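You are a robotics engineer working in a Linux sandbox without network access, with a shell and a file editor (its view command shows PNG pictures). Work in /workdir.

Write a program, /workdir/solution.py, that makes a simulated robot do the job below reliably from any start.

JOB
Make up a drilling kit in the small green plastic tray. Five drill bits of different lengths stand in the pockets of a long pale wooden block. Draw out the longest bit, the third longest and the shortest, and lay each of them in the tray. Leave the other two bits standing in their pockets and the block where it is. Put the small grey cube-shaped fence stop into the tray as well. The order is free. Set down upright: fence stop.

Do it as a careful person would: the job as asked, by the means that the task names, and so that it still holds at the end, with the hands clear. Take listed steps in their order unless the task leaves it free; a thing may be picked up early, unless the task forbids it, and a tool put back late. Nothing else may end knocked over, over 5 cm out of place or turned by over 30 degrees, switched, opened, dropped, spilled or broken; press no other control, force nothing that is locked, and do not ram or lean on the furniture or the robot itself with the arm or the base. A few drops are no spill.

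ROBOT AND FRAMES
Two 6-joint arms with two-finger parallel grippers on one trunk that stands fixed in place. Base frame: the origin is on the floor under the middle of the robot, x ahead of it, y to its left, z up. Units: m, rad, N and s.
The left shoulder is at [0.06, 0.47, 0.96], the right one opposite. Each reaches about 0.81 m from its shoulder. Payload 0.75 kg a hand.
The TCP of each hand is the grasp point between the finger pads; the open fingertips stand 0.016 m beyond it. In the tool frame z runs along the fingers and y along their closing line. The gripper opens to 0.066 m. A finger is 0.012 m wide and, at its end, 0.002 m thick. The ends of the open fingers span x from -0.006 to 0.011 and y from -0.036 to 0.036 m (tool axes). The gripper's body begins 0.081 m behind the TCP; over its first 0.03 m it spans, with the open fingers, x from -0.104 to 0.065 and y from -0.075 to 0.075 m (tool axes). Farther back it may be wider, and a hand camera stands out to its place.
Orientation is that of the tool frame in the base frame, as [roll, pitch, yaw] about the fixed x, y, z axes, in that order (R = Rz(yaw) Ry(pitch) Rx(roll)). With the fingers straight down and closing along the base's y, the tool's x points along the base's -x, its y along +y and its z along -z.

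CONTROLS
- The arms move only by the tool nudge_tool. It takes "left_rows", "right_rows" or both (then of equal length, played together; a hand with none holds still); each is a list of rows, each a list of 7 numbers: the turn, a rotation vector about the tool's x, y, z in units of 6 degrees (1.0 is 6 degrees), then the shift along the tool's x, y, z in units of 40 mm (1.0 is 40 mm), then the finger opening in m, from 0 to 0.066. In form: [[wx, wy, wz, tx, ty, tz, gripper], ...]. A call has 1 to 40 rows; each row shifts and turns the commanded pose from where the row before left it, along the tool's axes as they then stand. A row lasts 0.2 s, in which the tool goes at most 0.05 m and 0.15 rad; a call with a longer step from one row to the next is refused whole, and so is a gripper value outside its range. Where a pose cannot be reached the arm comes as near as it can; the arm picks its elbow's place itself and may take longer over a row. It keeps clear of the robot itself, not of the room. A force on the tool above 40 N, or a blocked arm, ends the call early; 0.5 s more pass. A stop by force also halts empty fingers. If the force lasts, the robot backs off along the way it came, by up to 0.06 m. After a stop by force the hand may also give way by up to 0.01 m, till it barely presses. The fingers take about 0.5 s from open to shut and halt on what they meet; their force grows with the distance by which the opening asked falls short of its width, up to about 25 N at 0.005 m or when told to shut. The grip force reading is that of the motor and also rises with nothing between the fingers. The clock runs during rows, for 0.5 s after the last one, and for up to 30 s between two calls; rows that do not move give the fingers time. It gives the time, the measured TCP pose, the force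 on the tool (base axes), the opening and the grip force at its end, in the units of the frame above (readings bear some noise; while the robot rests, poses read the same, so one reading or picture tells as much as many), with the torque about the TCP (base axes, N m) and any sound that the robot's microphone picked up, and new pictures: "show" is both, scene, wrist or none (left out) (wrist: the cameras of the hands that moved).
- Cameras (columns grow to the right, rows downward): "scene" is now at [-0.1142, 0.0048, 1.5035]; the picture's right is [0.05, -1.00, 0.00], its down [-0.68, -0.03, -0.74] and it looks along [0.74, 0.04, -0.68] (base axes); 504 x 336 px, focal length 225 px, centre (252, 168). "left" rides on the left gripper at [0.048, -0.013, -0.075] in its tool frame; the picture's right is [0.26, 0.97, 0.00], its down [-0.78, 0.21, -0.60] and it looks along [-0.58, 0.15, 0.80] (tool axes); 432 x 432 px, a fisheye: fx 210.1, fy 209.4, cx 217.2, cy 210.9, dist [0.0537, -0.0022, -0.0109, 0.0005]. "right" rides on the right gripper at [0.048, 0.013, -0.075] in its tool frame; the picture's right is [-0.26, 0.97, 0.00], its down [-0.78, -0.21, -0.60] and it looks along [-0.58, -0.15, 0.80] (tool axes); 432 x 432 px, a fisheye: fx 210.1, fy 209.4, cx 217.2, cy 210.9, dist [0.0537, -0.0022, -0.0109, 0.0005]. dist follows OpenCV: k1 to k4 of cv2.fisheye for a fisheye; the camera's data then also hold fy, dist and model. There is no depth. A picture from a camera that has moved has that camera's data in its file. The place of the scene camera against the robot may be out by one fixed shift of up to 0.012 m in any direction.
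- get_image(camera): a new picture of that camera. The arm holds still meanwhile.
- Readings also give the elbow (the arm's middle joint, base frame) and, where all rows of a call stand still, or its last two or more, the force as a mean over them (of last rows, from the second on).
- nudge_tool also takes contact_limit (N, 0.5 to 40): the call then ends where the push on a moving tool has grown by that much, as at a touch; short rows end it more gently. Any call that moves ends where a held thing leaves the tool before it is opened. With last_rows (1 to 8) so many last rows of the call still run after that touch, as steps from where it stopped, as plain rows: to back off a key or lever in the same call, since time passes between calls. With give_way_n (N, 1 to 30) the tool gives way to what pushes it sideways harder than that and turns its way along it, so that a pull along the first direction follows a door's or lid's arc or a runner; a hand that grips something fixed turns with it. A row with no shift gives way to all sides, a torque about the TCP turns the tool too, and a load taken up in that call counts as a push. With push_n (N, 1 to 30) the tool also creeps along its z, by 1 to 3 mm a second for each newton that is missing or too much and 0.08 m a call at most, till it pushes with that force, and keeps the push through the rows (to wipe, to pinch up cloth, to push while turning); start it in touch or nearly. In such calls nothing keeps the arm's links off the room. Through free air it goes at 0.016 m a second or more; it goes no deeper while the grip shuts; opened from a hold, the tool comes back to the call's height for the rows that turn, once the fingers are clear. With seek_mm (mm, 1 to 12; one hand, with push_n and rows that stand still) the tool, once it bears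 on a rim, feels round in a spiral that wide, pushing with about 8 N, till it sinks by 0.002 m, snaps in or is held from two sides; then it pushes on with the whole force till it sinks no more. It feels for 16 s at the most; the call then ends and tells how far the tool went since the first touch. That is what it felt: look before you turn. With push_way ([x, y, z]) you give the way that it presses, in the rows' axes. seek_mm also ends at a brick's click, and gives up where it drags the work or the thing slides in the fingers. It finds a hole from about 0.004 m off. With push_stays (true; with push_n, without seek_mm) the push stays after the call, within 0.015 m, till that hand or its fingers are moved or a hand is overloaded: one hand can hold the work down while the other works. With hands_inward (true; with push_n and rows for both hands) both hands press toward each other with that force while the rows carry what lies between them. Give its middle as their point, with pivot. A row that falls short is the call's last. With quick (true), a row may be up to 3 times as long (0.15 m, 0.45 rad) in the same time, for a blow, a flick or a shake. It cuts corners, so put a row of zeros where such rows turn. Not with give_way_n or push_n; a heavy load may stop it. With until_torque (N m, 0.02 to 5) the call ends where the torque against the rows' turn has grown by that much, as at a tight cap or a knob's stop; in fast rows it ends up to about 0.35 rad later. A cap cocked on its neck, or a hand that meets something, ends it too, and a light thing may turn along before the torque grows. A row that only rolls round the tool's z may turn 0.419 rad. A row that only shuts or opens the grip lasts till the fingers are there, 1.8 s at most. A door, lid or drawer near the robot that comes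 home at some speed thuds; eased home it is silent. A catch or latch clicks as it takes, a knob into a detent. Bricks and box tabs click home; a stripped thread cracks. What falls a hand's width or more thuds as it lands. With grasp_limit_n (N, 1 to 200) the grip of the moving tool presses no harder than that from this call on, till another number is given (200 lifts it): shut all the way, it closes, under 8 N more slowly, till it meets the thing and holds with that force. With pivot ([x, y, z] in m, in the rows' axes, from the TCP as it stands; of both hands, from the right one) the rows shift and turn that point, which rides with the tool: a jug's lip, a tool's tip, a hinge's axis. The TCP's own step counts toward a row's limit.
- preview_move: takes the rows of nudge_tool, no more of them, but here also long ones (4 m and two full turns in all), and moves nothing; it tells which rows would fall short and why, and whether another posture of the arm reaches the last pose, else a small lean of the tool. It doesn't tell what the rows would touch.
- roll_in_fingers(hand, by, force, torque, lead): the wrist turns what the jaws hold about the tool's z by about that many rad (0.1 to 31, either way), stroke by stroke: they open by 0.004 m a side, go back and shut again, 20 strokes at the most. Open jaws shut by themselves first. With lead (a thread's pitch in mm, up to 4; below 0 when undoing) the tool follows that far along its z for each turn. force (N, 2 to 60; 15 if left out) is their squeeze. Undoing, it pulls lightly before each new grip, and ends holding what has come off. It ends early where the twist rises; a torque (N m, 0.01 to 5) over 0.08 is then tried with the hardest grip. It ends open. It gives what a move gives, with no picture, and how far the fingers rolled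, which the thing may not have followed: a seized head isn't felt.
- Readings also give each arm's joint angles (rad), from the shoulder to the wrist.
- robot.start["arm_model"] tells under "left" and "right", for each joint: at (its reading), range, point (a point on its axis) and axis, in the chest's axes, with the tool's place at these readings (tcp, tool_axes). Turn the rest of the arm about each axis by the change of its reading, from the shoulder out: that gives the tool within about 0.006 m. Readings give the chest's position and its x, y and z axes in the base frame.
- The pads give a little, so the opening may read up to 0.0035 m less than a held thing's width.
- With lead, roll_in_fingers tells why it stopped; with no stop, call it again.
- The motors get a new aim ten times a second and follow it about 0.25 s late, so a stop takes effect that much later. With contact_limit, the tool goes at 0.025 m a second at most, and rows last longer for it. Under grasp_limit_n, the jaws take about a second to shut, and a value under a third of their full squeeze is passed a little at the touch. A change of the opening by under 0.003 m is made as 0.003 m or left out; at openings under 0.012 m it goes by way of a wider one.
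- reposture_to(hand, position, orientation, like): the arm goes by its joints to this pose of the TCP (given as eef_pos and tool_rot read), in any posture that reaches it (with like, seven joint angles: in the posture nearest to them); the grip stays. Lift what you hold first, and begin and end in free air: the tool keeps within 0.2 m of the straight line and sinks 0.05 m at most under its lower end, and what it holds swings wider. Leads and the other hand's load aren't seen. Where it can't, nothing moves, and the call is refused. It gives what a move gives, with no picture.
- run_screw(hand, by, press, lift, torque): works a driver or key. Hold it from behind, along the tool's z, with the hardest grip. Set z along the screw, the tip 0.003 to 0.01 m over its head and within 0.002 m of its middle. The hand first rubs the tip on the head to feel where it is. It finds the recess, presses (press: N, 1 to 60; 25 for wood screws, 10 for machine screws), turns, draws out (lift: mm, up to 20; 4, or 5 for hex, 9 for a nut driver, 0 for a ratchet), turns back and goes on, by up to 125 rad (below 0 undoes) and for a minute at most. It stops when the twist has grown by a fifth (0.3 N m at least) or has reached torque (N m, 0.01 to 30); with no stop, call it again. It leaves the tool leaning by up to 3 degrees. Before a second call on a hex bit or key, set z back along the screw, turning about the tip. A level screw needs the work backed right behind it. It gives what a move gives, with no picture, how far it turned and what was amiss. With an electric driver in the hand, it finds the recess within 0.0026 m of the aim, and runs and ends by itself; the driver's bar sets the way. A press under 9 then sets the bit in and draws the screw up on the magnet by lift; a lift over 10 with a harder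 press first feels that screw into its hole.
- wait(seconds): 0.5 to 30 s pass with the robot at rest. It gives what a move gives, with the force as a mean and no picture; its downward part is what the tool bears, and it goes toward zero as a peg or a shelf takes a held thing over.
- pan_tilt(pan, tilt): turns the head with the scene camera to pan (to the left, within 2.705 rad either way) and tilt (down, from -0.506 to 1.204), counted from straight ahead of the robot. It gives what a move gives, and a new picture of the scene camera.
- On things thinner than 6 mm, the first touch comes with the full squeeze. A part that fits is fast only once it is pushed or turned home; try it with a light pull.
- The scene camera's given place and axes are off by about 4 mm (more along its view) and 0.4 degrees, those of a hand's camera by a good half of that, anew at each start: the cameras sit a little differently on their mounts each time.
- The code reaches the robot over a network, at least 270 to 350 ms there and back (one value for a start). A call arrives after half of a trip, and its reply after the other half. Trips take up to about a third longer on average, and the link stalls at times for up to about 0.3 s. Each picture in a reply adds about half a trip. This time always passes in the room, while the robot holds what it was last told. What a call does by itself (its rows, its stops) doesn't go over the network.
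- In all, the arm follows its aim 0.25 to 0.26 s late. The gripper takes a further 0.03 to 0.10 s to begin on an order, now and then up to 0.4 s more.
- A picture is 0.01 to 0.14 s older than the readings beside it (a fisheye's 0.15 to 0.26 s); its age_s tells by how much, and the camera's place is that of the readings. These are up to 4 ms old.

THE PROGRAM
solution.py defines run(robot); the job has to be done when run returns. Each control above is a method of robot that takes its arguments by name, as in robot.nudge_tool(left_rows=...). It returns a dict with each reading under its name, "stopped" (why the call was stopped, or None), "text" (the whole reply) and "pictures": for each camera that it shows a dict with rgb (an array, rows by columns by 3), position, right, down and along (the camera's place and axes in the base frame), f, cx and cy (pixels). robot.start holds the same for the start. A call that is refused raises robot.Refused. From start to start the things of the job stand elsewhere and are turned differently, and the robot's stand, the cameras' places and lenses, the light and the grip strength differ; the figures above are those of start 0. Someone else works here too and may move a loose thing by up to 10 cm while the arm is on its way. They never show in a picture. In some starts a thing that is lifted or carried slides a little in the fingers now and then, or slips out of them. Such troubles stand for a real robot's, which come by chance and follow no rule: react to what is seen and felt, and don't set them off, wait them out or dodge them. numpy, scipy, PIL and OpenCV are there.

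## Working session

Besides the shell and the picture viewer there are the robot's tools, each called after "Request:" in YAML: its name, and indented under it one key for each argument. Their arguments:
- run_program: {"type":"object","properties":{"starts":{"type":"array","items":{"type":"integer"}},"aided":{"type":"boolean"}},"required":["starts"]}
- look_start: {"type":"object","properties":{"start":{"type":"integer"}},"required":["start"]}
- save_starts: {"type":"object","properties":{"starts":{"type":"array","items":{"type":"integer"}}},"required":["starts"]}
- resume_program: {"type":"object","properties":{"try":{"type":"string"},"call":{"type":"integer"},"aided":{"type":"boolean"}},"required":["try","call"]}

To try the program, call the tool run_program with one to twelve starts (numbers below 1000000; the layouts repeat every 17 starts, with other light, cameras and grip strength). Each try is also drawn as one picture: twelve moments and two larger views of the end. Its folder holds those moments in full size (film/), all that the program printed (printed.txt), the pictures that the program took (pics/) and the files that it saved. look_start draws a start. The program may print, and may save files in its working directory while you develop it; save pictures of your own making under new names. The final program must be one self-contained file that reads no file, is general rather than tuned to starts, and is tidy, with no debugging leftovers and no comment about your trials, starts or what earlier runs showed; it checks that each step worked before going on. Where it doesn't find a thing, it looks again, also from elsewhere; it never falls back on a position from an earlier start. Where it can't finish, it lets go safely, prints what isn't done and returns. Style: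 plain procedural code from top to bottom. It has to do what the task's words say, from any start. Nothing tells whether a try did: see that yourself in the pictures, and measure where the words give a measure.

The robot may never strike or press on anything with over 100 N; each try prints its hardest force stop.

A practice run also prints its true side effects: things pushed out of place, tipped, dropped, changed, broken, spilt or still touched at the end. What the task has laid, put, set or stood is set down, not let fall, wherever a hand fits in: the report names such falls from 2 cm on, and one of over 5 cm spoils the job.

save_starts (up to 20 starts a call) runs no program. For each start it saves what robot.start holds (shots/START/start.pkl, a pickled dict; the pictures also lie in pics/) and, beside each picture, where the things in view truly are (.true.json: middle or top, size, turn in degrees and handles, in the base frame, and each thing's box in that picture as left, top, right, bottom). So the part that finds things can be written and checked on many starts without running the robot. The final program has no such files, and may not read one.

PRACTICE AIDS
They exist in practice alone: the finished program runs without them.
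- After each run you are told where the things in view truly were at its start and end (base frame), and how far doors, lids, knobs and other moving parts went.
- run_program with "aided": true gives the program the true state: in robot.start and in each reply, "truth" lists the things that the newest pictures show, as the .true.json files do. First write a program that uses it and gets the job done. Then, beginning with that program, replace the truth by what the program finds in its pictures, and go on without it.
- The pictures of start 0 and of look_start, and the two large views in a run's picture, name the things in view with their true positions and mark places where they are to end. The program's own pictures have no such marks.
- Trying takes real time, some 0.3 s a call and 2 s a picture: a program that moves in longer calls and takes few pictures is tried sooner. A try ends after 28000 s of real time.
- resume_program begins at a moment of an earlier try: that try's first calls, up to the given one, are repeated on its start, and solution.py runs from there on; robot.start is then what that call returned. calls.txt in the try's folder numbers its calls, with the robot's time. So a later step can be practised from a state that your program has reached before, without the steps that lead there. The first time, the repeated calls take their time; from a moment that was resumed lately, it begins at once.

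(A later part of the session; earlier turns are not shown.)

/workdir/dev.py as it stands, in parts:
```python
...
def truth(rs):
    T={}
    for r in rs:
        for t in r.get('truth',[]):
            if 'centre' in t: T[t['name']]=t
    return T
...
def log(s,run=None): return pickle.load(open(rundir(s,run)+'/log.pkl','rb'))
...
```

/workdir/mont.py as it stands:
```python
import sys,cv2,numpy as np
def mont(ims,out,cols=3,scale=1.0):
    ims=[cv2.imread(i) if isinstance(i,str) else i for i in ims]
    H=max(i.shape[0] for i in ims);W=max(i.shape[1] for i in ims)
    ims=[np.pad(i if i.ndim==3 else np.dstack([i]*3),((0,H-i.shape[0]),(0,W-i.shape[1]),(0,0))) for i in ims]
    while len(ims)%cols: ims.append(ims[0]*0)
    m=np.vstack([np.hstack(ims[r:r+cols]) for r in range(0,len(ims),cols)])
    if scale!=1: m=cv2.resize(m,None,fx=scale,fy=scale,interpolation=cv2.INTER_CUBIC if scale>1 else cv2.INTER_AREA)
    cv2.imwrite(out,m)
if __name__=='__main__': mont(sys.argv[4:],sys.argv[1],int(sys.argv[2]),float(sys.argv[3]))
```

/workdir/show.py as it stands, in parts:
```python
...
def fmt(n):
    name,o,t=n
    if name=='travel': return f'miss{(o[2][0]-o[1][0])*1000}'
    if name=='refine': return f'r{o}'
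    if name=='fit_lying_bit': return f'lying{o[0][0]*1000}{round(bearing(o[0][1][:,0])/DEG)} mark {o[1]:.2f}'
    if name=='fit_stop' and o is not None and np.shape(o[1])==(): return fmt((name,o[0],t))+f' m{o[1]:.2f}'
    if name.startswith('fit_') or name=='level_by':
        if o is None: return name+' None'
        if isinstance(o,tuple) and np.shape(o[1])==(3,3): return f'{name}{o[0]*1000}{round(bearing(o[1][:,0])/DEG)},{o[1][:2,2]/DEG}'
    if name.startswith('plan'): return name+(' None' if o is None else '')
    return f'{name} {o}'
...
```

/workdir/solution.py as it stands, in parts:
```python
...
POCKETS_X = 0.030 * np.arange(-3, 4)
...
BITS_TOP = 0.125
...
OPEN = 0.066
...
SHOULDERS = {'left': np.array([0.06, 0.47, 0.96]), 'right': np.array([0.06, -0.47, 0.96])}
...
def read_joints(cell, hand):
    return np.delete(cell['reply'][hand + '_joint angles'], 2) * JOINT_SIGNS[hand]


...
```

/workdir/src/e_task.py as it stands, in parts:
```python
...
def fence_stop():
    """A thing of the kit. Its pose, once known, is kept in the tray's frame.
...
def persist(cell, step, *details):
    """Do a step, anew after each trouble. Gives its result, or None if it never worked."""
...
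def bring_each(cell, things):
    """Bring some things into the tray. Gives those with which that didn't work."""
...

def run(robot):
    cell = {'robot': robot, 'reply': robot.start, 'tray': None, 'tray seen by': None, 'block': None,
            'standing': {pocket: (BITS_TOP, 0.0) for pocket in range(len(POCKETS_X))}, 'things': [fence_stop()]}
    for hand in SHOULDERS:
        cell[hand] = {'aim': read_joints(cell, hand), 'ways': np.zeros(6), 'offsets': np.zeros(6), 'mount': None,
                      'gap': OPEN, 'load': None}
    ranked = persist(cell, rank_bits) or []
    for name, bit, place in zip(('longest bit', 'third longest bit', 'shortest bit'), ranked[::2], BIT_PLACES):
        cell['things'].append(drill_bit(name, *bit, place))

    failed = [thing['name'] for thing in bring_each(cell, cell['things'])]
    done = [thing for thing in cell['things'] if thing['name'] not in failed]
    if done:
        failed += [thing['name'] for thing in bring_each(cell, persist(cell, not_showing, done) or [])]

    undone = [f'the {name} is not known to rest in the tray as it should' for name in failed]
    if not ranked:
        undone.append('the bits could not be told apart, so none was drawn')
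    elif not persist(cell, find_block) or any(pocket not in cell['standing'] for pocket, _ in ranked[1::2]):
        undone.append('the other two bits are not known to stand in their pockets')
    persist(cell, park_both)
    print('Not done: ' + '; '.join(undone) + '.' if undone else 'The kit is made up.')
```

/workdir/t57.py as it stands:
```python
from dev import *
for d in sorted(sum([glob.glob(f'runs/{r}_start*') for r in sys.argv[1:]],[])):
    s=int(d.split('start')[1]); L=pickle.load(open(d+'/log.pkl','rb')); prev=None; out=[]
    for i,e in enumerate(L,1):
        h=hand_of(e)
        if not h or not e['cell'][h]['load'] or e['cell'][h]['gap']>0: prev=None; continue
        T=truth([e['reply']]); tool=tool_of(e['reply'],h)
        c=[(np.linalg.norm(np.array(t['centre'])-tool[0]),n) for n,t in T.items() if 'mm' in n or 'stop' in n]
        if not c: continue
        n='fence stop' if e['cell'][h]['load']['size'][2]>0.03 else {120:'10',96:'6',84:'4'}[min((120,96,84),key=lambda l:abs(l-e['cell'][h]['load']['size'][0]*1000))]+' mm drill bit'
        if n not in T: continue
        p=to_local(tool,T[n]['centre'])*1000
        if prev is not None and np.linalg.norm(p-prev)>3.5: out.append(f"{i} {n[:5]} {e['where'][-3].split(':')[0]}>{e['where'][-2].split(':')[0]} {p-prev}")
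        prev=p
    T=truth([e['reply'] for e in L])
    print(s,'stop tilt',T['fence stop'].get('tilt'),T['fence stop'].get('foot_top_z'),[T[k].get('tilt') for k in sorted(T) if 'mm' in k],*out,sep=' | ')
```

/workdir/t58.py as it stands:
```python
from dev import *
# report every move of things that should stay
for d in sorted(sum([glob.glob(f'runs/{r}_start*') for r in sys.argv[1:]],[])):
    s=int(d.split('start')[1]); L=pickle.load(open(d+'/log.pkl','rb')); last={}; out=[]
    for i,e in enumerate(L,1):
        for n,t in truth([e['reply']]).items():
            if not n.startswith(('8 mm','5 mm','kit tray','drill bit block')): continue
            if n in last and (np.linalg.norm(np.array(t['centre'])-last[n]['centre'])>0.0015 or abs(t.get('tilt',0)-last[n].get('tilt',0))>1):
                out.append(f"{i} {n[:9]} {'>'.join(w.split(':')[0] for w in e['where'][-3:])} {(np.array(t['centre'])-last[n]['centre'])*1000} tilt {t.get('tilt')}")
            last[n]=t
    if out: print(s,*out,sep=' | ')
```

Request:
run_program:
  starts: [119,132,144,150]
  aided: true

```text
start 119: the program ran to its end; ended at 362 s after 156 calls; force stops 0; side effects: none; picture: runs/016_start119/film.png
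truly, at the start (base frame, m): 10 mm drill bit middle [0.502, 0.05, 0.924], turned -135.0 degrees; kit tray top [0.424, -0.099, 0.866], turned -45.0 degrees; 6 mm drill bit middle [0.544, 0.092, 0.912], turned -135.0 degrees; 4 mm drill bit middle [0.587, 0.134, 0.906], turned -135.0 degrees; fence stop middle [0.711, -0.198, 0.884], turned 57.0 degrees; kit tray middle [0.424, -0.099, 0.877], turned -45.0 degrees; 8 mm drill bit middle [0.523, 0.071, 0.918], turned -135.0 degrees; drill bit block middle [0.544, 0.092, 0.872], turned -135.0 degrees; 5 mm drill bit middle [0.566, 0.113, 0.909], turned -135.0 degrees
truly, at the end (base frame, m): 10 mm drill bit middle [0.437, -0.07, 0.87], turned 49.0 degrees; kit tray top [0.424, -0.099, 0.866], turned -45.0 degrees; 6 mm drill bit middle [0.406, -0.073, 0.869], turned 55.0 degrees; 4 mm drill bit middle [0.377, -0.092, 0.868], turned 45.0 degrees; fence stop middle [0.447, -0.147, 0.887], turned 42.0 degrees
The kit is made up.
calls 156 pictures 31

start 132: the program ran to its end; ended at 367 s after 159 calls; force stops 0; side effects: none; picture: runs/016_start132/film.png
truly, at the start (base frame, m): 10 mm drill bit middle [0.608, 0.085, 0.924], turned -135.0 degrees; kit tray top [0.53, -0.064, 0.866], turned -45.0 degrees; 6 mm drill bit middle [0.651, 0.127, 0.912], turned -135.0 degrees; 4 mm drill bit middle [0.693, 0.17, 0.906], turned -135.0 degrees; fence stop middle [0.66, -0.146, 0.884], turned 147.0 degrees; kit tray middle [0.53, -0.063, 0.877], turned -45.0 degrees; 8 mm drill bit middle [0.629, 0.106, 0.918], turned -135.0 degrees; drill bit block middle [0.651, 0.127, 0.872], turned -135.0 degrees; 5 mm drill bit middle [0.672, 0.149, 0.909], turned -135.0 degrees
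truly, at the end (base frame, m): 10 mm drill bit middle [0.547, -0.03, 0.87], turned 59.0 degrees; kit tray top [0.53, -0.064, 0.866], turned -45.0 degrees; 6 mm drill bit middle [0.512, -0.04, 0.869], turned 55.0 degrees; 4 mm drill bit middle [0.49, -0.052, 0.868], turned 55.0 degrees; fence stop middle [0.557, -0.113, 0.888], turned 114.0 degrees
The kit is made up.
calls 159 pictures 31

start 144: the program ran to its end; ended at 369 s after 153 calls; force stops 0; side effects: none; picture: runs/016_start144/film.png
truly, at the start (base frame, m): 10 mm drill bit middle [0.537, 0.014, 0.924], turned -135.0 degrees; kit tray top [0.46, -0.134, 0.866], turned -45.0 degrees; 6 mm drill bit middle [0.58, 0.057, 0.912], turned -135.0 degrees; 4 mm drill bit middle [0.622, 0.099, 0.906], turned -135.0 degrees; fence stop middle [0.658, -0.178, 0.884], turned -105.0 degrees; 8 mm drill bit middle [0.559, 0.035, 0.918], turned -135.0 degrees; kit tray middle [0.459, -0.134, 0.877], turned -45.0 degrees; 5 mm drill bit middle [0.601, 0.078, 0.909], turned -135.0 degrees; drill bit block middle [0.58, 0.057, 0.872], turned -135.0 degrees
truly, at the end (base frame, m): 10 mm drill bit middle [0.474, -0.108, 0.87], turned 51.0 degrees; kit tray top [0.46, -0.134, 0.866], turned -45.0 degrees; 6 mm drill bit middle [0.441, -0.11, 0.869], turned 50.0 degrees; 4 mm drill bit middle [0.412, -0.128, 0.868], turned 44.0 degrees; fence stop middle [0.481, -0.185, 0.887], turned -71.0 degrees
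The kit is made up.
calls 153 pictures 30

start 150: the program ran to its end; ended at 371 s after 162 calls; force stops 0; side effects: none; picture: runs/016_start150/film.png
truly, at the start (base frame, m): 10 mm drill bit middle [0.573, 0.05, 0.924], turned -135.0 degrees; kit tray top [0.495, -0.099, 0.866], turned -45.0 degrees; fence stop middle [0.614, -0.201, 0.884], turned -55.0 degrees; kit tray middle [0.495, -0.099, 0.877], turned -45.0 degrees; 8 mm drill bit middle [0.594, 0.071, 0.918], turned -135.0 degrees; drill bit block middle [0.615, 0.092, 0.872], turned -135.0 degrees
truly, at the end (base frame, m): 10 mm drill bit middle [0.506, -0.064, 0.87], turned 49.0 degrees; kit tray top [0.495, -0.099, 0.866], turned -45.0 degrees; 6 mm drill bit middle [0.478, -0.072, 0.869], turned 50.0 degrees; 4 mm drill bit middle [0.452, -0.087, 0.868], turned 46.0 degrees; fence stop middle [0.513, -0.15, 0.887], turned -70.0 degrees
The kit is made up.
calls 162 pictures 31
```

```bash
cd /workdir && python3 t58.py 016; python3 show.py 150 1 170 016 | cut -c1-210
```

```text
1 park_both:874>park>swing_to g66   
2 park_both:874>park>swing_to g66   
3 rank_bits:1072>find_block>guesses    
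4 find_block:1057>go_over>swing_to g66   
5 find_block:1057>go_over>travel g66  miss[ 0.7 -1.4 -1.1] 
6 rank_bits:1072>find_block>set_gap g66   
7 rank_bits:1072>find_block>look g66  fit_block[621.   92.9 861.7]-136,[-1.  -1.5] level_by[618.9  88.3 861.2]-134,[ 0.1 -0.1] (52, 1.0)
8 park_both:874>park>swing_to g66   
9 find:1138>find_stop>guesses    
10 know_tray:1044>find_tray>guesses    
11 look_at:1024>go_over>swing_to g66   
12 look_at:1024>go_over>travel g66  miss[0.2 2.1 0.1] 
13 find_tray:1033>look_at>set_gap g66   
14 find_tray:1033>look_at>look g66  fit_tray[ 498.5 -103.3  853.8]-42,[0.1 4.3] level_by[505.5 -91.9 861.8]-45,[0.4 0.5] (223, 0.94)
15 rise:839>move_to>travel g66  miss[-0.1  0.6 -0. ] 
16 look_at:1024>go_over>swing_to g66   
17 look_at:1024>go_over>travel g66  miss[ 0.7 -2.2 -0.4] 
18 find_stop:1094>look_at>set_gap g66   
19 find_stop:1094>look_at>look g66  fit_stop[ 625.  -193.8  864.3]-57,[0. 0.] fit_tray[507.2 -91.  861. ]-45,[-0.2  0.2] plan_grip (187, 1.0)
20 rise:839>move_to>travel g66  miss[ 1.8 -1.  -4.3] 
21 pick_up:1301>go_over>swing_to g66   
22 pick_up:1301>go_over>travel g66  miss[ 0.3 -0.7 -1.4] 
23 take:1412>pick_up>set_gap g66   
24 pick_up:1304>move_to>travel g66  miss[ 1.6 -0.2 -4. ] 
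25 pick_up:1304>move_to>travel g66  miss[-1.8 -0.7 -5.6] 
26 pick_up:1304>move_to>travel g66  miss[ 0.1  1.5 -0.6] 
27 take:1412>pick_up>look g66  refit_stop (array([ 0.6, -0.2,  0.9]), array([[ 0.6,  0.8,  0. ],
       [-0.8,  0.6,  0. ],
       [ 0. ,  0. ,  1. ]])) (182, 0.97)
28 pick_up:1311>move_to>travel g66  miss[-0.1  0.3  7.9] 
29 pick_up:1311>move_to>travel g66  miss[-0.3  0.6 -2.2] 
30 pick_up:1311>move_to>travel g66  miss[-0.1  0.3 -1.6] 
31 pick_up:1315>grasp>set_gap g49   
32 rise:839>move_to>travel g49  miss[-1.4  0.  -8.4] 
33 rise:839>move_to>travel g49  miss[-1.2  0.2 -2. ] 
34 put_in_tray:1227>carry_over>travel g49  miss[ 1.  -1.3 -0.9] 
35 bring:1418>put_in_tray>look g49  fit_tray[503.1 -91.5 860.3]-46,[-0.5  0.2] level_by[501.7 -91.1 860.9]-46,[-0.1 -0. ] 
36 set_down:1213>move_to>travel g49  miss[ 0.4 -0.4 -0.5] 
37 set_down:1217>touch_down>travel g49  miss[0.2 0.3 4.1] 
38 put_in_tray:1237>set_down>set_gap g59   
39 rise:839>move_to>travel g59  miss[-0.9  0.5 -5.4] 
40 rise:839>move_to>travel g59  miss[-0.5 -1.6  4.2] 
41 look_at:1024>go_over>swing_to g59   
42 look_at:1024>go_over>travel g59  miss[ 0.1 -1.6  1.6] 
43 find_stop:1094>look_at>set_gap g66   
44 find_stop:1094>look_at>look g66  fit_stop[ 527.1 -141.6  864.7]-71,[0. 0.] fit_tray[505.9 -90.8 861.7]-46,[0.3 0.2] (201, 0.93)
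45 rise:839>move_to>travel g66  miss[-0.9 -0.4 -0.4] 
46 go_over:858>park>swing_to g66   
47 look_at:1024>go_over>swing_to g66   
48 look_at:1024>go_over>travel g66  miss[-0.7 -1.6  1.3] 
49 find_tray:1033>look_at>set_gap g66   
50 find_tray:1033>look_at>look g66  fit_tray[ 497.7 -109.9  860.5]-44,[-1.2  1.6] level_by[ 492.6 -103.3  860.5]-45,[-0.4  0.5] (246, 0.87)
51 rise:839>move_to>travel g66  miss[ 1.6 -3.9 -6.7] 
52 find_block:1057>go_over>swing_to g66   
53 find_block:1057>go_over>travel g66  miss[-1.2  1.9  1.5] 
54 take:1408>find_block>set_gap g66   
55 take:1408>find_block>look g66  fit_block[609.2  89.  861.7]-135,[ 0.1 -0.5] level_by[610.3  87.3 861.2]-134,[ 0.1 -0.1] (52, 1.0)
56 take:1410>draw_out>set_gap g19   
57 move_by_block:1336>move_to>travel g19  miss[ 0.7 -1.2  5.2] 
58 move_by_block:1336>move_to>travel g19  miss[-1.  -0.7 -2.8] 
59 draw_out:1375>see_block>look g19  fit_block[609.4  88.9 861.1]-135,[ 0.3 -0. ] level_by[610.4  88.6 861.1]-135,[ 0.1 -0.1] 
60 move_by_block:1336>move_to>travel g19  miss[-1.8 -0.6 -0.6] 
61 move_by_block:1336>move_to>travel g19  miss[ 0.8  0.7 -0.4] 
62 settle_by_block:1343>see_block>look g19  fit_block[609.6  87.5 861.2]-135,[0. 0.] level_by[609.7  87.6 861. ]-135,[ 0. -0.] 
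63 move_by_block:1336>move_to>travel g19  miss[-0.6  0.3 -2.5] 
64 move_by_block:1336>move_to>travel g19  miss[ 0.2 -0.9  0.3] 
65 settle_by_block:1343>see_block>look g19  fit_block[609.7  87.3 861.7]-135,[-0.1  0.1] level_by[609.3  87.6 861. ]-135,[-0.  0.] 
66 move_by_block:1336>move_to>travel g19  miss[1.1 1.6 1.3] 
67 move_by_block:1336>move_to>travel g19  miss[ 0.8  1.2 -1.2] 
68 move_by_block:1336>move_to>travel g19  miss[-1.  -1.6  1.3] 
69 move_by_block:1336>move_to>travel g19  miss[ 0.8  0.  -0.7] 
70 settle_by_block:1343>see_block>look g19  fit_block[609.4  87.5 860.4]-135,[-0.  -0.2] level_by[609.5  87.2 861. ]-135,[-0. -0.] 
71 draw_out:1380>grasp>set_gap g9   
72 move_by_block:1336>move_to>travel g9  miss[-1.1 -1.6 -8.3] 
73 move_by_block:1336>move_to>travel g9  miss[0.4 1.1 0.7] 
74 move_by_block:1336>move_to>travel g9  miss[-1.1  1.5  8.3] 
75 move_by_block:1336>move_to>travel g9  miss[ 0.8 -0.2  0.2] 
76 put_in_tray:1227>carry_over>travel g9  miss[-1.4 -0.5 -2.2] 
77 bring:1418>put_in_tray>look g9  fit_tray[ 490.1 -104.4  861.1]-44,[-0.8  1.1] level_by[ 487.3 -100.7  860.7]-45,[-0.2  0.3] 
78 set_down:1213>move_to>travel g9  miss[-0.2 -0.8 -1. ] 
79 put_in_tray:1237>set_down>travel g9  miss[-0.7 -0.6 -0.2] 
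80 put_in_tray:1237>set_down>set_gap g20   
81 rise:839>move_to>travel g20  miss[ 0.9 -0.8 -7.9] 
82 rise:839>move_to>travel g20  miss[0.3 1.  3.5] 
83 look_at:1024>go_over>swing_to g20   
84 look_at:1024>go_over>travel g20  miss[-0.  -0.6  0.8] 
85 find_tray:1033>look_at>set_gap g66   
86 find_tray:1033>look_at>look g66  fit_tray[ 488.3 -102.5  858.8]-45,[-0.1 -0.1] level_by[ 488.4 -102.9  860.9]-45,[-0.1  0.1] lying[505.4 -71.7 868.9]138 mark 0.79 (265, 0.87)
87 rise:839>move_to>travel g66  miss[ 1.7 -0.8 -6.1] 
88 find_block:1057>go_over>swing_to g66   
89 find_block:1057>go_over>travel g66  miss[-0.2  0.4 -0.9] 
90 take:1408>find_block>set_gap g66   
91 take:1408>find_block>look g66  fit_block[605.4  88.8 862. ]-135,[ 0.3 -0.3] level_by[607.1  87.9 861.2]-135,[ 0.1 -0.1] (51, 1.0)
92 take:1410>draw_out>set_gap g20   
93 move_by_block:1336>move_to>travel g20  miss[-0.2 -0.8  5.5] 
94 move_by_block:1336>move_to>travel g20  miss[ 0.2  0.9 -1. ] 
95 draw_out:1375>see_block>look g20  fit_block[607.7  87.7 861. ]-135,[ 0.6 -0.4] level_by[610.2  87.3 861.2]-135,[ 0.2 -0.2] 
96 move_by_block:1336>move_to>travel g20  miss[-1.2 -0.5 -2.4] 
97 move_by_block:1336>move_to>travel g20  miss[ 0.6 -0.6 -0.4] 
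98 settle_by_block:1343>see_block>look g20  fit_block[609.4  87.  860.7]-135,[ 0.4 -0.3] level_by[610.9  86.6 861.1]-135,[ 0.1 -0.1] 
99 move_by_block:1336>move_to>travel g20  miss[ 0.1 -0.8  0.5] 
100 settle_by_block:1343>see_block>look g20  fit_block[610.2  85.6 861.1]-135,[-0.1  0.2] level_by[609.7  85.9 861. ]-135,[-0.  0.] 
101 draw_out:1380>grasp>set_gap g5   
102 move_by_block:1336>move_to>travel g5  miss[ -1.7   0.4 -12.9] 
103 move_by_block:1336>move_to>travel g5  miss[ 0.5 -1.1  1.4] 
104 move_by_block:1336>move_to>travel g5  miss[  0.9   0.9 -12.2] 
105 move_by_block:1336>move_to>travel g5  miss[-0.9 -1.8  1.4] 
106 put_in_tray:1227>carry_over>travel g5  miss[1.6 0.6 8.7] 
107 bring:1418>put_in_tray>look g5  fit_tray[ 487.8 -106.9  860. ]-45,[-0.2  0.9] level_by[ 486.4 -104.4  860.8]-46,[-0.2  0.2] 
108 set_down:1213>move_to>travel g5  miss[0.8 0.8 1.1] 
109 put_in_tray:1237>set_down>travel g5  miss[-0.4 -0.5  0.7] 
110 put_in_tray:1237>set_down>set_gap g16   
111 rise:839>move_to>travel g16  miss[ -1.1  -0.3 -10.9] 
112 rise:839>move_to>travel g16  miss[0.1 1.5 2.9] 
113 look_at:1024>go_over>swing_to g16   
114 look_at:1024>go_over>travel g16  miss[0.3 0.4 0.8] 
115 find_tray:1033>look_at>set_gap g66   
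116 find_tray:1033>look_at>look g66  fit_tray[ 488.8 -105.4  860.4]-45,[-0.5  0.2] level_by[ 487.5 -104.2  860.8]-45,[-0.1  0.1] lying[472.1 -77.3 868.8]141 mark 0.86 (261, 0.88)
117 rise:839>move_to>travel g66  miss[ 1.1 -1.3 -4.7] 
118 find_block:1057>go_over>swing_to g66   
119 find_block:1057>go_over>travel g66  miss[-1.7  1.2  1.3] 
120 take:1408>find_block>set_gap g66   
121 take:1408>find_block>look g66  fit_block[604.3  87.8 863.6]-135,[ 0.2 -0.4] level_by[605.4  86.7 861.3]-135,[ 0.2 -0.2] (51, 1.0)
122 take:1410>draw_out>set_gap g20   
123 move_by_block:1336>move_to>travel g20  miss[0.4 0.6 1. ] 
124 draw_out:1375>see_block>look g20  fit_block[606.6  87.  861.6]-135,[ 0.5 -0.5] level_by[609.5  87.  861.3]-135,[ 0.2 -0.3] 
125 move_by_block:1336>move_to>travel g20  miss[ 0.5  0.4 -3.7] 
126 move_by_block:1336>move_to>travel g20  miss[-0.3 -1.  -1.9] 
127 move_by_block:1336>move_to>travel g20  miss[-0.8 -0.6 -3.5] 
128 move_by_block:1336>move_to>travel g20  miss[-0.4 -0.1 -2.7] 
129 settle_by_block:1343>see_block>look g20  fit_block[608.9  87.3 860.9]-135,[ 0.3 -0.2] level_by[610.5  87.2 861.1]-135,[ 0.1 -0.1] 
130 move_by_block:1336>move_to>travel g20  miss[0.3 0.7 6.8] 
131 move_by_block:1336>move_to>travel g20  miss[-1.9  0.  -0.1] 
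132 move_by_block:1336>move_to>travel g20  miss[ 0.1  0.7 -3.6] 
133 move_by_block:1336>move_to>travel g20  miss[-0.9 -0.9 -3.5] 
134 settle_by_block:1343>see_block>look g20  fit_block[609.6  86.4 860.5]-135,[0.1 0. ] level_by[609.9  86.4 861. ]-135,[-0.  0.] 
135 draw_out:1380>grasp>set_gap g2   
136 move_by_block:1336>move_to>travel g2  miss[ 0.2 -0.5 -7.8] 
137 move_by_block:1336>move_to>travel g2  miss[-0.7 -1.9  3. ] 
138 move_by_block:1336>move_to>travel g2  miss[  0.6  -0.1 -12.1] 
139 move_by_block:1336>move_to>travel g2  miss[-0.8 -0.8 -0.9] 
140 put_in_tray:1227>carry_over>travel g2   
141 put_in_tray:1227>carry_over>travel g2  miss[ 0.  -0.4  8.8] 
142 bring:1418>put_in_tray>look g2  fit_tray[ 485.5 -109.2  858.5]-46,[-0.3  0.8] level_by[ 484.2 -106.9  860.7]-46,[-0.2  0.2] 
143 set_down:1213>move_to>travel g2  miss[ 0.3 -0.2  0.2] 
144 put_in_tray:1237>set_down>travel g2  miss[-0.3 -0.1 -0.1] 
145 put_in_tray:1237>set_down>set_gap g14   
146 rise:839>move_to>travel g14  miss[ -0.1  -0.1 -11.3] 
147 rise:839>move_to>travel g14  miss[-0.2  1.3  2.9] 
148 look_at:1024>go_over>swing_to g14   
149 look_at:1024>go_over>travel g14  miss[-0.8  1.4 -0.7] 
150 find_tray:1033>look_at>set_gap g66   
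151 find_tray:1033>look_at>look g66  fit_tray[ 485.9 -109.9  861.5]-46,[-0.2  0.7] level_by[ 484.3 -107.5  860.8]-46,[-0.1  0.2] lying[445.1 -96.9 868.8]135 mark 0.83 (261, 0.88)
152 rise:839>move_to>travel g66  miss[ 1.9 -0.3 -4.2] 
153 look_at:1024>go_over>swing_to g66   
154 look_at:1024>go_over>travel g66  miss[-0.7  1.  -4.6] 
155 find_tray:1033>look_at>set_gap g66   
156 find_tray:1033>look_at>look g66  fit_tray[ 484.1 -107.1  860.6]-46,[-0.1  0.2] level_by[ 483.6 -106.4  860.9]-46,[-0.   0.1] refit_stop (array([ 0.5, -0.2,  0.9]), array([[ 0.3,  1. ,  0. ],
       [-1. ,  0.3,  0. ],
       [ 0. ,  0. ,  1. ]])) lying[502.9 -77.1 868.9]138 mark 0.79 lying[470.1 -80.7 868.9]138 mark 0.89 lying[444.4 -95.8 868.9]135 mark 0.84 (261, 0.88)
157 rise:839>move_to>travel g66  miss[ 0.7 -0.  -8.2] 
158 find_block:1057>go_over>swing_to g66   
159 find_block:1057>go_over>travel g66  miss[-0.3  0.6  1.8] 
160 find_block:1058>set_gap g66   
161 find_block:1059>look g66  fit_block[604.2  85.6 863.8]-136,[ 0.1 -0.3] level_by[605.   84.9 861.3]-136,[ 0.2 -0.2] (51, 1.0)
162 park_both:874>park>swing_to g66   
```

View /workdir/runs/016_start132/film.png

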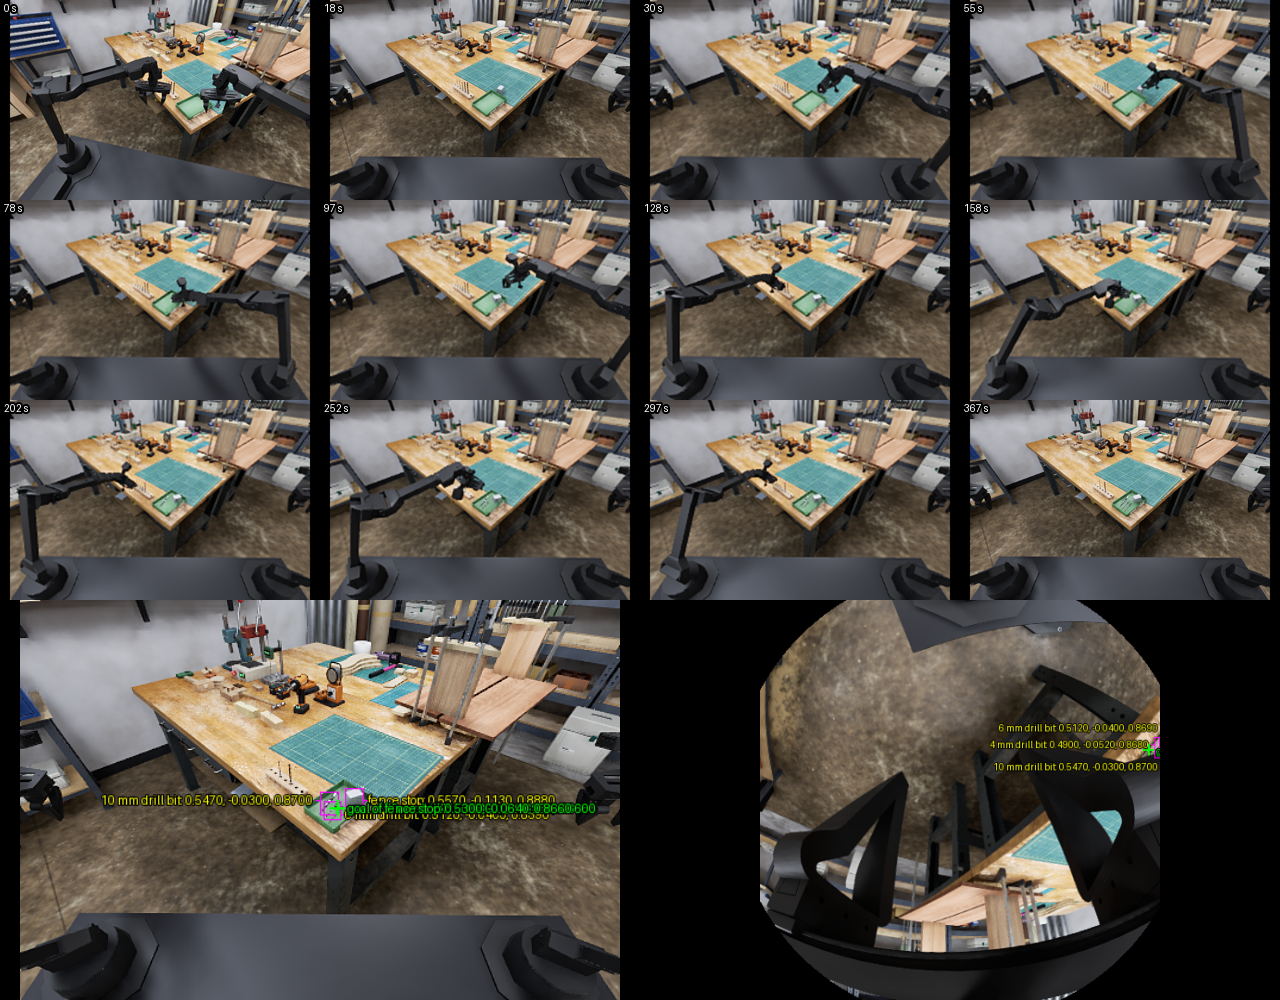

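```bash
cd /workdir && sed -i "s/\['load'\]\['size'\]/['load']['thing']['size']/g" t57.py && python3 t57.py 016; python3 - <<'EOF'
import re
s=open('/workdir/show.py').read()
s=s.replace("if name.startswith('fit_') or name=='level_by':","if name.startswith(('fit_','refit_','right_way')) or name=='level_by':")
open('/workdir/show.py','w').write(s)
EOF
python3 show.py 132 18 48 016 | cut -c1-200; python3 - <<'EOF'
import sys; sys.path.insert(0,'/workdir')
from dev import *
L=log(132,'016')
for i,e in enumerate(L,1):
    t=truth([e['reply']]).get('fence stop')
    if t and 25<i<52: print(i,t['centre'],t.get('tilt'),t['yaw'],t.get('foot_top_z'))
EOF
```

```text
119 | stop tilt | 1 | [0.866, 0.909] | [91, 93, 0, 92, 0] | 32 fence put_in_tray>carry_over [0.6 6.  2.6]
132 | stop tilt | 1 | [0.866, 0.909] | [91, 93, 0, 92, 0] | 34 fence put_in_tray>carry_over [-3.1  1.1 -5.5] | 73 10 mm put_in_tray>carry_over [2.2 5.7 0.8] | 106 6 mm  put_in_tray>carry_over [ 2.2  4.6 -0.3] | 138 4 mm  put_in_tray>carry_over [1.6 5.5 1.5]
144 | stop tilt | 1 | [0.866, 0.909] | [91, 93, 0, 92, 0] | 68 10 mm put_in_tray>carry_over [ 2.5  7.  -0.8] | 99 6 mm  put_in_tray>carry_over [1.9 8.6 0.4] | 131 4 mm  put_in_tray>carry_over [1.8 8.2 0.1]
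150 | stop tilt | 1 | [0.866, 0.909] | [91, 93, 0, 92, 0] | 34 fence put_in_tray>carry_over [1.8 1.6 2.7] | 76 10 mm put_in_tray>carry_over [ -5.3 -13.1   2.2] | 106 6 mm  put_in_tray>carry_over [ -5.3 -14.4   1.3] | 140 4 mm  put_in_tray>carry_over [ -5.6 -13.8  -0.2]
18 find_stop:1094>look_at>set_gap g66   
19 find_stop:1094>look_at>look g66  fit_stop[ 665.7 -148.5  862.7]-33,[0. 0.] fit_tray[543.5 -58.2 858. ]-45,[1.2 0.6] plan_grip (212, 1.0)
20 rise:839>move_to>travel g66  miss[ 1.2  0.2 -4. ] 
21 pick_up:1301>go_over>swing_to g66   
22 pick_up:1301>go_over>travel g66  miss[ 1.6 -0.2  0.7] 
23 take:1412>pick_up>set_gap g66   
24 pick_up:1304>move_to>travel g66  miss[ 0.3 -0.4 -0.8] 
25 take:1412>pick_up>look g66  refit_stop[ 668.3 -155.9  866.4]-36,[0. 0.] (179, 0.96)
26 pick_up:1304>move_to>travel g66  miss[-0.3  0.5 -7.9] 
27 pick_up:1304>move_to>travel g66  miss[ 0.5 -1.4  0.3] 
28 take:1412>pick_up>look g66  refit_stop[ 668.8 -156.5  865.8]-34,[0. 0.] (171, 0.91)
29 pick_up:1311>move_to>travel g66  miss[ 1.7 -0.5  7.3] 
30 pick_up:1311>move_to>travel g66  miss[-0.6  0.7  0.8] 
31 pick_up:1315>grasp>set_gap g49   
32 rise:839>move_to>travel g49  miss[ -1.4   0.6 -12.3] 
33 rise:839>move_to>travel g49  miss[0.3 0.5 0.5] 
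34 put_in_tray:1227>carry_over>travel g49  miss[ 0.3 -1.3  3.5] 
35 bring:1418>put_in_tray>look g49  fit_tray[537.8 -65.1 860.4]-46,[0.4 0.1] level_by[538.6 -64.2 861.1]-46,[0.1 0. ] 
36 set_down:1213>move_to>travel g49  miss[-0.5  0.6  5.3] 
37 set_down:1213>move_to>travel g49  miss[ 0.2  0.5 -0.9] 
38 set_down:1217>touch_down>travel g49  miss[ 0.2 -1.2  3.4] 
39 put_in_tray:1237>set_down>set_gap g59   
40 rise:839>move_to>travel g59  miss[-1.2 -0.9 -3.4] 
41 rise:839>move_to>travel g59  miss[ 0.5  1.  -1.3] 
42 look_at:1024>go_over>swing_to g59   
43 look_at:1024>go_over>travel g59  miss[0.6 2.  0.9] 
44 find_stop:1094>look_at>set_gap g66   
45 find_stop:1094>look_at>look g66  fit_stop[ 562.3 -115.2  869.2]-68,[0. 0.] fit_tray[540.8 -60.7 863. ]-45,[-0.1 -0.2] (202, 0.93)
46 rise:839>move_to>travel g66  miss[-1.6 -0.6  1.7] 
47 go_over:858>park>swing_to g66   
48 look_at:1024>go_over>swing_to g66   
26 [0.66, -0.146, 0.884] 0 147.0 [0.863, 0.905]
27 [0.66, -0.146, 0.884] 0 147.0 [0.863, 0.905]
28 [0.66, -0.146, 0.884] 0 147.0 [0.863, 0.905]
29 [0.66, -0.146, 0.884] 0 147.0 [0.863, 0.905]
30 [0.66, -0.146, 0.884] 0 147.0 [0.863, 0.905]
31 [0.66, -0.147, 0.884] 0 147.0 [0.863, 0.905]
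32 [0.659, -0.148, 0.926] 1 147.0 [0.904, 0.947]
33 [0.661, -0.147, 0.939] 0 147.0 [0.917, 0.96]
34 [0.563, -0.105, 0.942] 1 115.0 [0.92, 0.963]
35 [0.563, -0.105, 0.942] 1 115.0 [0.92, 0.963]
36 [0.556, -0.112, 0.899] 2 114.0 [0.877, 0.921]
37 [0.557, -0.112, 0.893] 2 114.0 [0.871, 0.915]
38 [0.557, -0.113, 0.888] 2 114.0 [0.866, 0.91]
39 [0.557, -0.113, 0.888] 1 114.0 [0.866, 0.909]
40 [0.557, -0.113, 0.888] 1 114.0 [0.866, 0.909]
41 [0.557, -0.113, 0.888] 1 114.0 [0.866, 0.909]
42 [0.557, -0.113, 0.888] 1 114.0 [0.866, 0.909]
43 [0.557, -0.113, 0.888] 1 114.0 [0.866, 0.909]
44 [0.557, -0.113, 0.888] 1 114.0 [0.866, 0.909]
45 [0.557, -0.113, 0.888] 1 114.0 [0.866, 0.909]
46 [0.557, -0.113, 0.888] 1 114.0 [0.866, 0.909]
47 [0.557, -0.113, 0.888] 1 114.0 [0.866, 0.909]
48 [0.557, -0.113, 0.888] 1 114.0 [0.866, 0.909]
49 [0.557, -0.113, 0.888] 1 114.0 [0.866, 0.909]
50 [0.557, -0.113, 0.888] 1 114.0 [0.866, 0.909]
51 [0.557, -0.113, 0.888] 1 114.0 [0.866, 0.909]
```

```bash
cd /workdir && python3 - <<'EOF'
s=open('src/e_task.py').read()
old=s[s.index("def run(robot):"):s.index("    ranked = persist(cell, rank_bits)")]
new='''def new_cell(robot):
    """All that the program knows of the robot and the bench; any pocket may hold a bit till the block is seen."""
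    cell = {'robot': robot, 'reply': robot.start, 'tray': None, 'tray seen by': None, 'block': None,
            'standing': {pocket: (BITS_TOP, 0.0) for pocket in range(len(POCKETS_X))}, 'things': [fence_stop()]}
    for hand in SHOULDERS:
        cell[hand] = {'aim': read_joints(cell, hand), 'ways': np.zeros(6), 'offsets': np.zeros(6), 'mount': None,
                      'gap': OPEN, 'load': None}
    return cell


def run(robot):
    cell = new_cell(robot)
'''
s=s.replace(old,new)
open('src/e_task.py','w').write(s)
EOF
cat > x_stop.py <<'EOF'

def run(robot):
    cell = new_cell(robot)
    print(bring_each(cell, cell['things']))
    persist(cell, park_both)
EOF
cat > bx.sh <<'EOF'
#!/bin/sh
# experiment build: sources + body + logging
cd /workdir; cat src/[a-y]_*.py "$@" src/z_dev.py > solution.py; python3 -m py_compile solution.py
EOF
chmod +x bx.sh; ./bx.sh x_stop.py; python3 - <<'EOF'
import sys; sys.path.insert(0,'/workdir')
from dev import *
for s,a,b in ((120,28,37),(129,35,43),(122,32,42)):
  L=log(s,'008')
  for i,e in enumerate(L,1):
    t=truth([e['reply']]).get('fence stop')
    if a<=i<=b: print(s,i,e['where'][-2:],e['reply']['right_finger_gap'],e['reply']['right_eef_pos'],t and (t['centre'],t.get('tilt'),t['yaw']))
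EOF
```

```text
120 28 ['move_to:698', 'travel:691'] 0.0409 [0.4757, -0.1724, 0.9189] ([0.474, -0.173, 0.912], 11, -36.0)
120 29 ['move_to:698', 'travel:691'] 0.0386 [0.4718, -0.1703, 0.9061] ([0.467, -0.169, 0.906], 35, -33.0)
120 30 ['move_to:698', 'travel:691'] 0.0386 [0.4753, -0.1743, 0.9066] ([0.471, -0.173, 0.907], 36, -33.0)
120 31 ['move_to:698', 'travel:691'] 0.0384 [0.474, -0.1731, 0.9043] ([0.469, -0.171, 0.905], 42, -32.0)
120 32 ['touch_down:720', 'travel:691'] 0.038 [0.4727, -0.1716, 0.8991] ([0.467, -0.169, 0.902], 49, -33.0)
120 33 ['release:921', 'set_gap:727'] 0.051 [0.472, -0.171, 0.8991] ([0.454, -0.159, 0.892], 91, 138.0)
120 34 ['move_to:698', 'travel:691'] 0.051 [0.4773, -0.1818, 0.9558] ([0.458, -0.164, 0.892], 91, 138.0)
120 35 ['move_to:698', 'travel:691'] 0.051 [0.4772, -0.1839, 1.0647] ([0.458, -0.164, 0.892], 91, 138.0)
120 36 ['go_over:735', 'swing_to:634'] 0.051 [0.4092, -0.2209, 1.0471] ([0.458, -0.164, 0.892], 91, 138.0)
120 37 ['go_over:736', 'travel:691'] 0.051 [0.4072, -0.2228, 1.001] ([0.458, -0.164, 0.892], 91, 138.0)
129 35 ['move_to:698', 'travel:691'] 0.0409 [0.548, -0.1769, 0.9183] ([0.544, -0.174, 0.912], 9, -35.0)
129 36 ['move_to:698', 'travel:691'] 0.0385 [0.5449, -0.174, 0.9082] ([0.538, -0.17, 0.907], 32, -33.0)
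129 37 ['move_to:698', 'travel:691'] 0.0385 [0.5448, -0.1743, 0.9081] ([0.538, -0.17, 0.907], 33, -33.0)
129 38 ['touch_down:720', 'travel:691'] 0.0371 [0.545, -0.1763, 0.8978] ([0.536, -0.17, 0.901], 47, -32.0)
129 39 ['touch_down:720', 'travel:691'] 0.0367 [0.5455, -0.1774, 0.8968] ([0.536, -0.171, 0.901], 48, -32.0)
129 40 ['release:921', 'set_gap:727'] 0.0508 [0.5508, -0.1931, 0.8904] ([0.524, -0.169, 0.892], 91, 139.0)
129 41 ['move_to:698', 'travel:691'] 0.0508 [0.5517, -0.1938, 0.9592] ([0.524, -0.17, 0.892], 91, 138.0)
129 42 ['move_to:698', 'travel:691'] 0.0508 [0.5186, -0.2126, 1.0598] ([0.524, -0.17, 0.892], 91, 138.0)
129 43 ['go_over:735', 'swing_to:634'] 0.0508 [0.4771, -0.217, 1.0385] ([0.524, -0.17, 0.892], 91, 138.0)
122 32 ['move_to:698', 'travel:691'] 0.0391 [0.4732, -0.1116, 0.9036] ([0.467, -0.105, 0.901], 38, -35.0)
122 33 ['touch_down:720', 'travel:691'] 0.0391 [0.4746, -0.1086, 0.902] ([0.468, -0.102, 0.9], 39, -35.0)
122 34 ['release:921', 'set_gap:727'] 0.05 [0.4735, -0.1094, 0.8919] ([0.468, -0.101, 0.899], 40, -41.0)
122 35 ['move_to:698', 'travel:691'] 0.05 [0.472, -0.1088, 0.9588] ([0.468, -0.101, 0.899], 40, -41.0)
122 36 ['move_to:698', 'travel:691'] 0.05 [0.4543, -0.1251, 1.0572] ([0.468, -0.101, 0.899], 40, -41.0)
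122 37 ['go_over:735', 'swing_to:634'] 0.05 [0.4102, -0.1567, 1.041] ([0.468, -0.101, 0.899], 40, -41.0)
122 38 ['go_over:736', 'travel:691'] 0.05 [0.4081, -0.1593, 0.997] ([0.468, -0.101, 0.899], 40, -41.0)
122 39 ['look_at:841', 'set_gap:727'] 0.066 [0.4084, -0.1592, 0.9969] ([0.468, -0.101, 0.899], 40, -41.0)
122 40 ['look_at:842', 'look:752'] 0.066 [0.4083, -0.1592, 0.9968] ([0.468, -0.101, 0.899], 40, -41.0)
122 41 ['move_to:698', 'travel:691'] 0.066 [0.4079, -0.1608, 1.0587] ([0.468, -0.101, 0.899], 40, -41.0)
122 42 ['park:744', 'swing_to:634'] 0.066 [0.2483, -0.5529, 1.1158] ([0.468, -0.101, 0.899], 40, -41.0)
```

Request:
resume_program:
  try: "008_start120"
  call: 35
  aided: true

```text
start 120: the program ran to its end; ended at 269 s after 81 calls; force stops 0; side effects: fence stop was let fall 4 cm into its place; picture: runs/017_start120/film.png
truly, at the start (base frame, m): 10 mm drill bit middle [0.502, 0.05, 0.924], turned -135.0 degrees; kit tray top [0.424, -0.099, 0.866], turned -45.0 degrees; 6 mm drill bit middle [0.544, 0.092, 0.912], turned -135.0 degrees; 4 mm drill bit middle [0.587, 0.134, 0.906], turned -135.0 degrees; fence stop middle [0.555, -0.269, 0.884], turned 45.0 degrees; kit tray middle [0.424, -0.099, 0.877], turned -45.0 degrees; 8 mm drill bit middle [0.523, 0.071, 0.918], turned -135.0 degrees; drill bit block middle [0.544, 0.092, 0.872], turned -135.0 degrees; 5 mm drill bit middle [0.566, 0.113, 0.909], turned -135.0 degrees
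truly, at the end (base frame, m): 10 mm drill bit middle [0.502, 0.05, 0.924], turned -135.0 degrees; kit tray top [0.427, -0.109, 0.866], turned -41.0 degrees; 6 mm drill bit middle [0.544, 0.092, 0.912], turned -135.0 degrees; 4 mm drill bit middle [0.587, 0.134, 0.906], turned -135.0 degrees; fence stop middle [0.455, -0.154, 0.888], turned -122.0 degrees
call 27 STOPPED stopped in row 5 (right hand): the held thing left the tool; the commanded pose is now the measured one ['bring_each:1456', 'persist:1445', 'bring:1418', 'put_in_tray:1227', 'carry_over:1206', 'travel:816']
Trouble: the fence stop has slipped out of the fingers.
call 47 STOPPED stopped in row 3 (right hand): the held thing left the tool; the commanded pose is now the measured one ['bring_each:1456', 'persist:1445', 'bring:1418', 'take:1412', 'pick_up:1320', 'rise:839', 'move_to:823', 'travel:816']
Trouble: the fence stop has slipped out of the fingers.
[]
calls 81 pictures 14
```

Request:
resume_program:
  try: "008_start122"
  call: 36
  aided: true

```text
start 122: the program ran to its end; ended at 192 s after 46 calls; force stops 0; side effects: none; picture: runs/018_start122/film.png
truly, at the start (base frame, m): 10 mm drill bit middle [0.502, 0.12, 0.924], turned -135.0 degrees; kit tray top [0.424, -0.028, 0.866], turned -45.0 degrees; 6 mm drill bit middle [0.544, 0.163, 0.912], turned -135.0 degrees; 4 mm drill bit middle [0.587, 0.205, 0.906], turned -135.0 degrees; fence stop middle [0.53, -0.159, 0.884], turned -5.0 degrees; kit tray middle [0.424, -0.028, 0.877], turned -45.0 degrees; 8 mm drill bit middle [0.523, 0.142, 0.918], turned -135.0 degrees; drill bit block middle [0.544, 0.163, 0.872], turned -135.0 degrees; 5 mm drill bit middle [0.566, 0.184, 0.909], turned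 -135.0 degrees
truly, at the end (base frame, m): 10 mm drill bit middle [0.502, 0.12, 0.924], turned -135.0 degrees; kit tray top [0.429, -0.041, 0.866], turned -42.0 degrees; 6 mm drill bit middle [0.544, 0.163, 0.912], turned -135.0 degrees; 4 mm drill bit middle [0.587, 0.205, 0.906], turned -135.0 degrees; fence stop middle [0.453, -0.09, 0.888], turned -68.0 degrees
[]
calls 46 pictures 9
```

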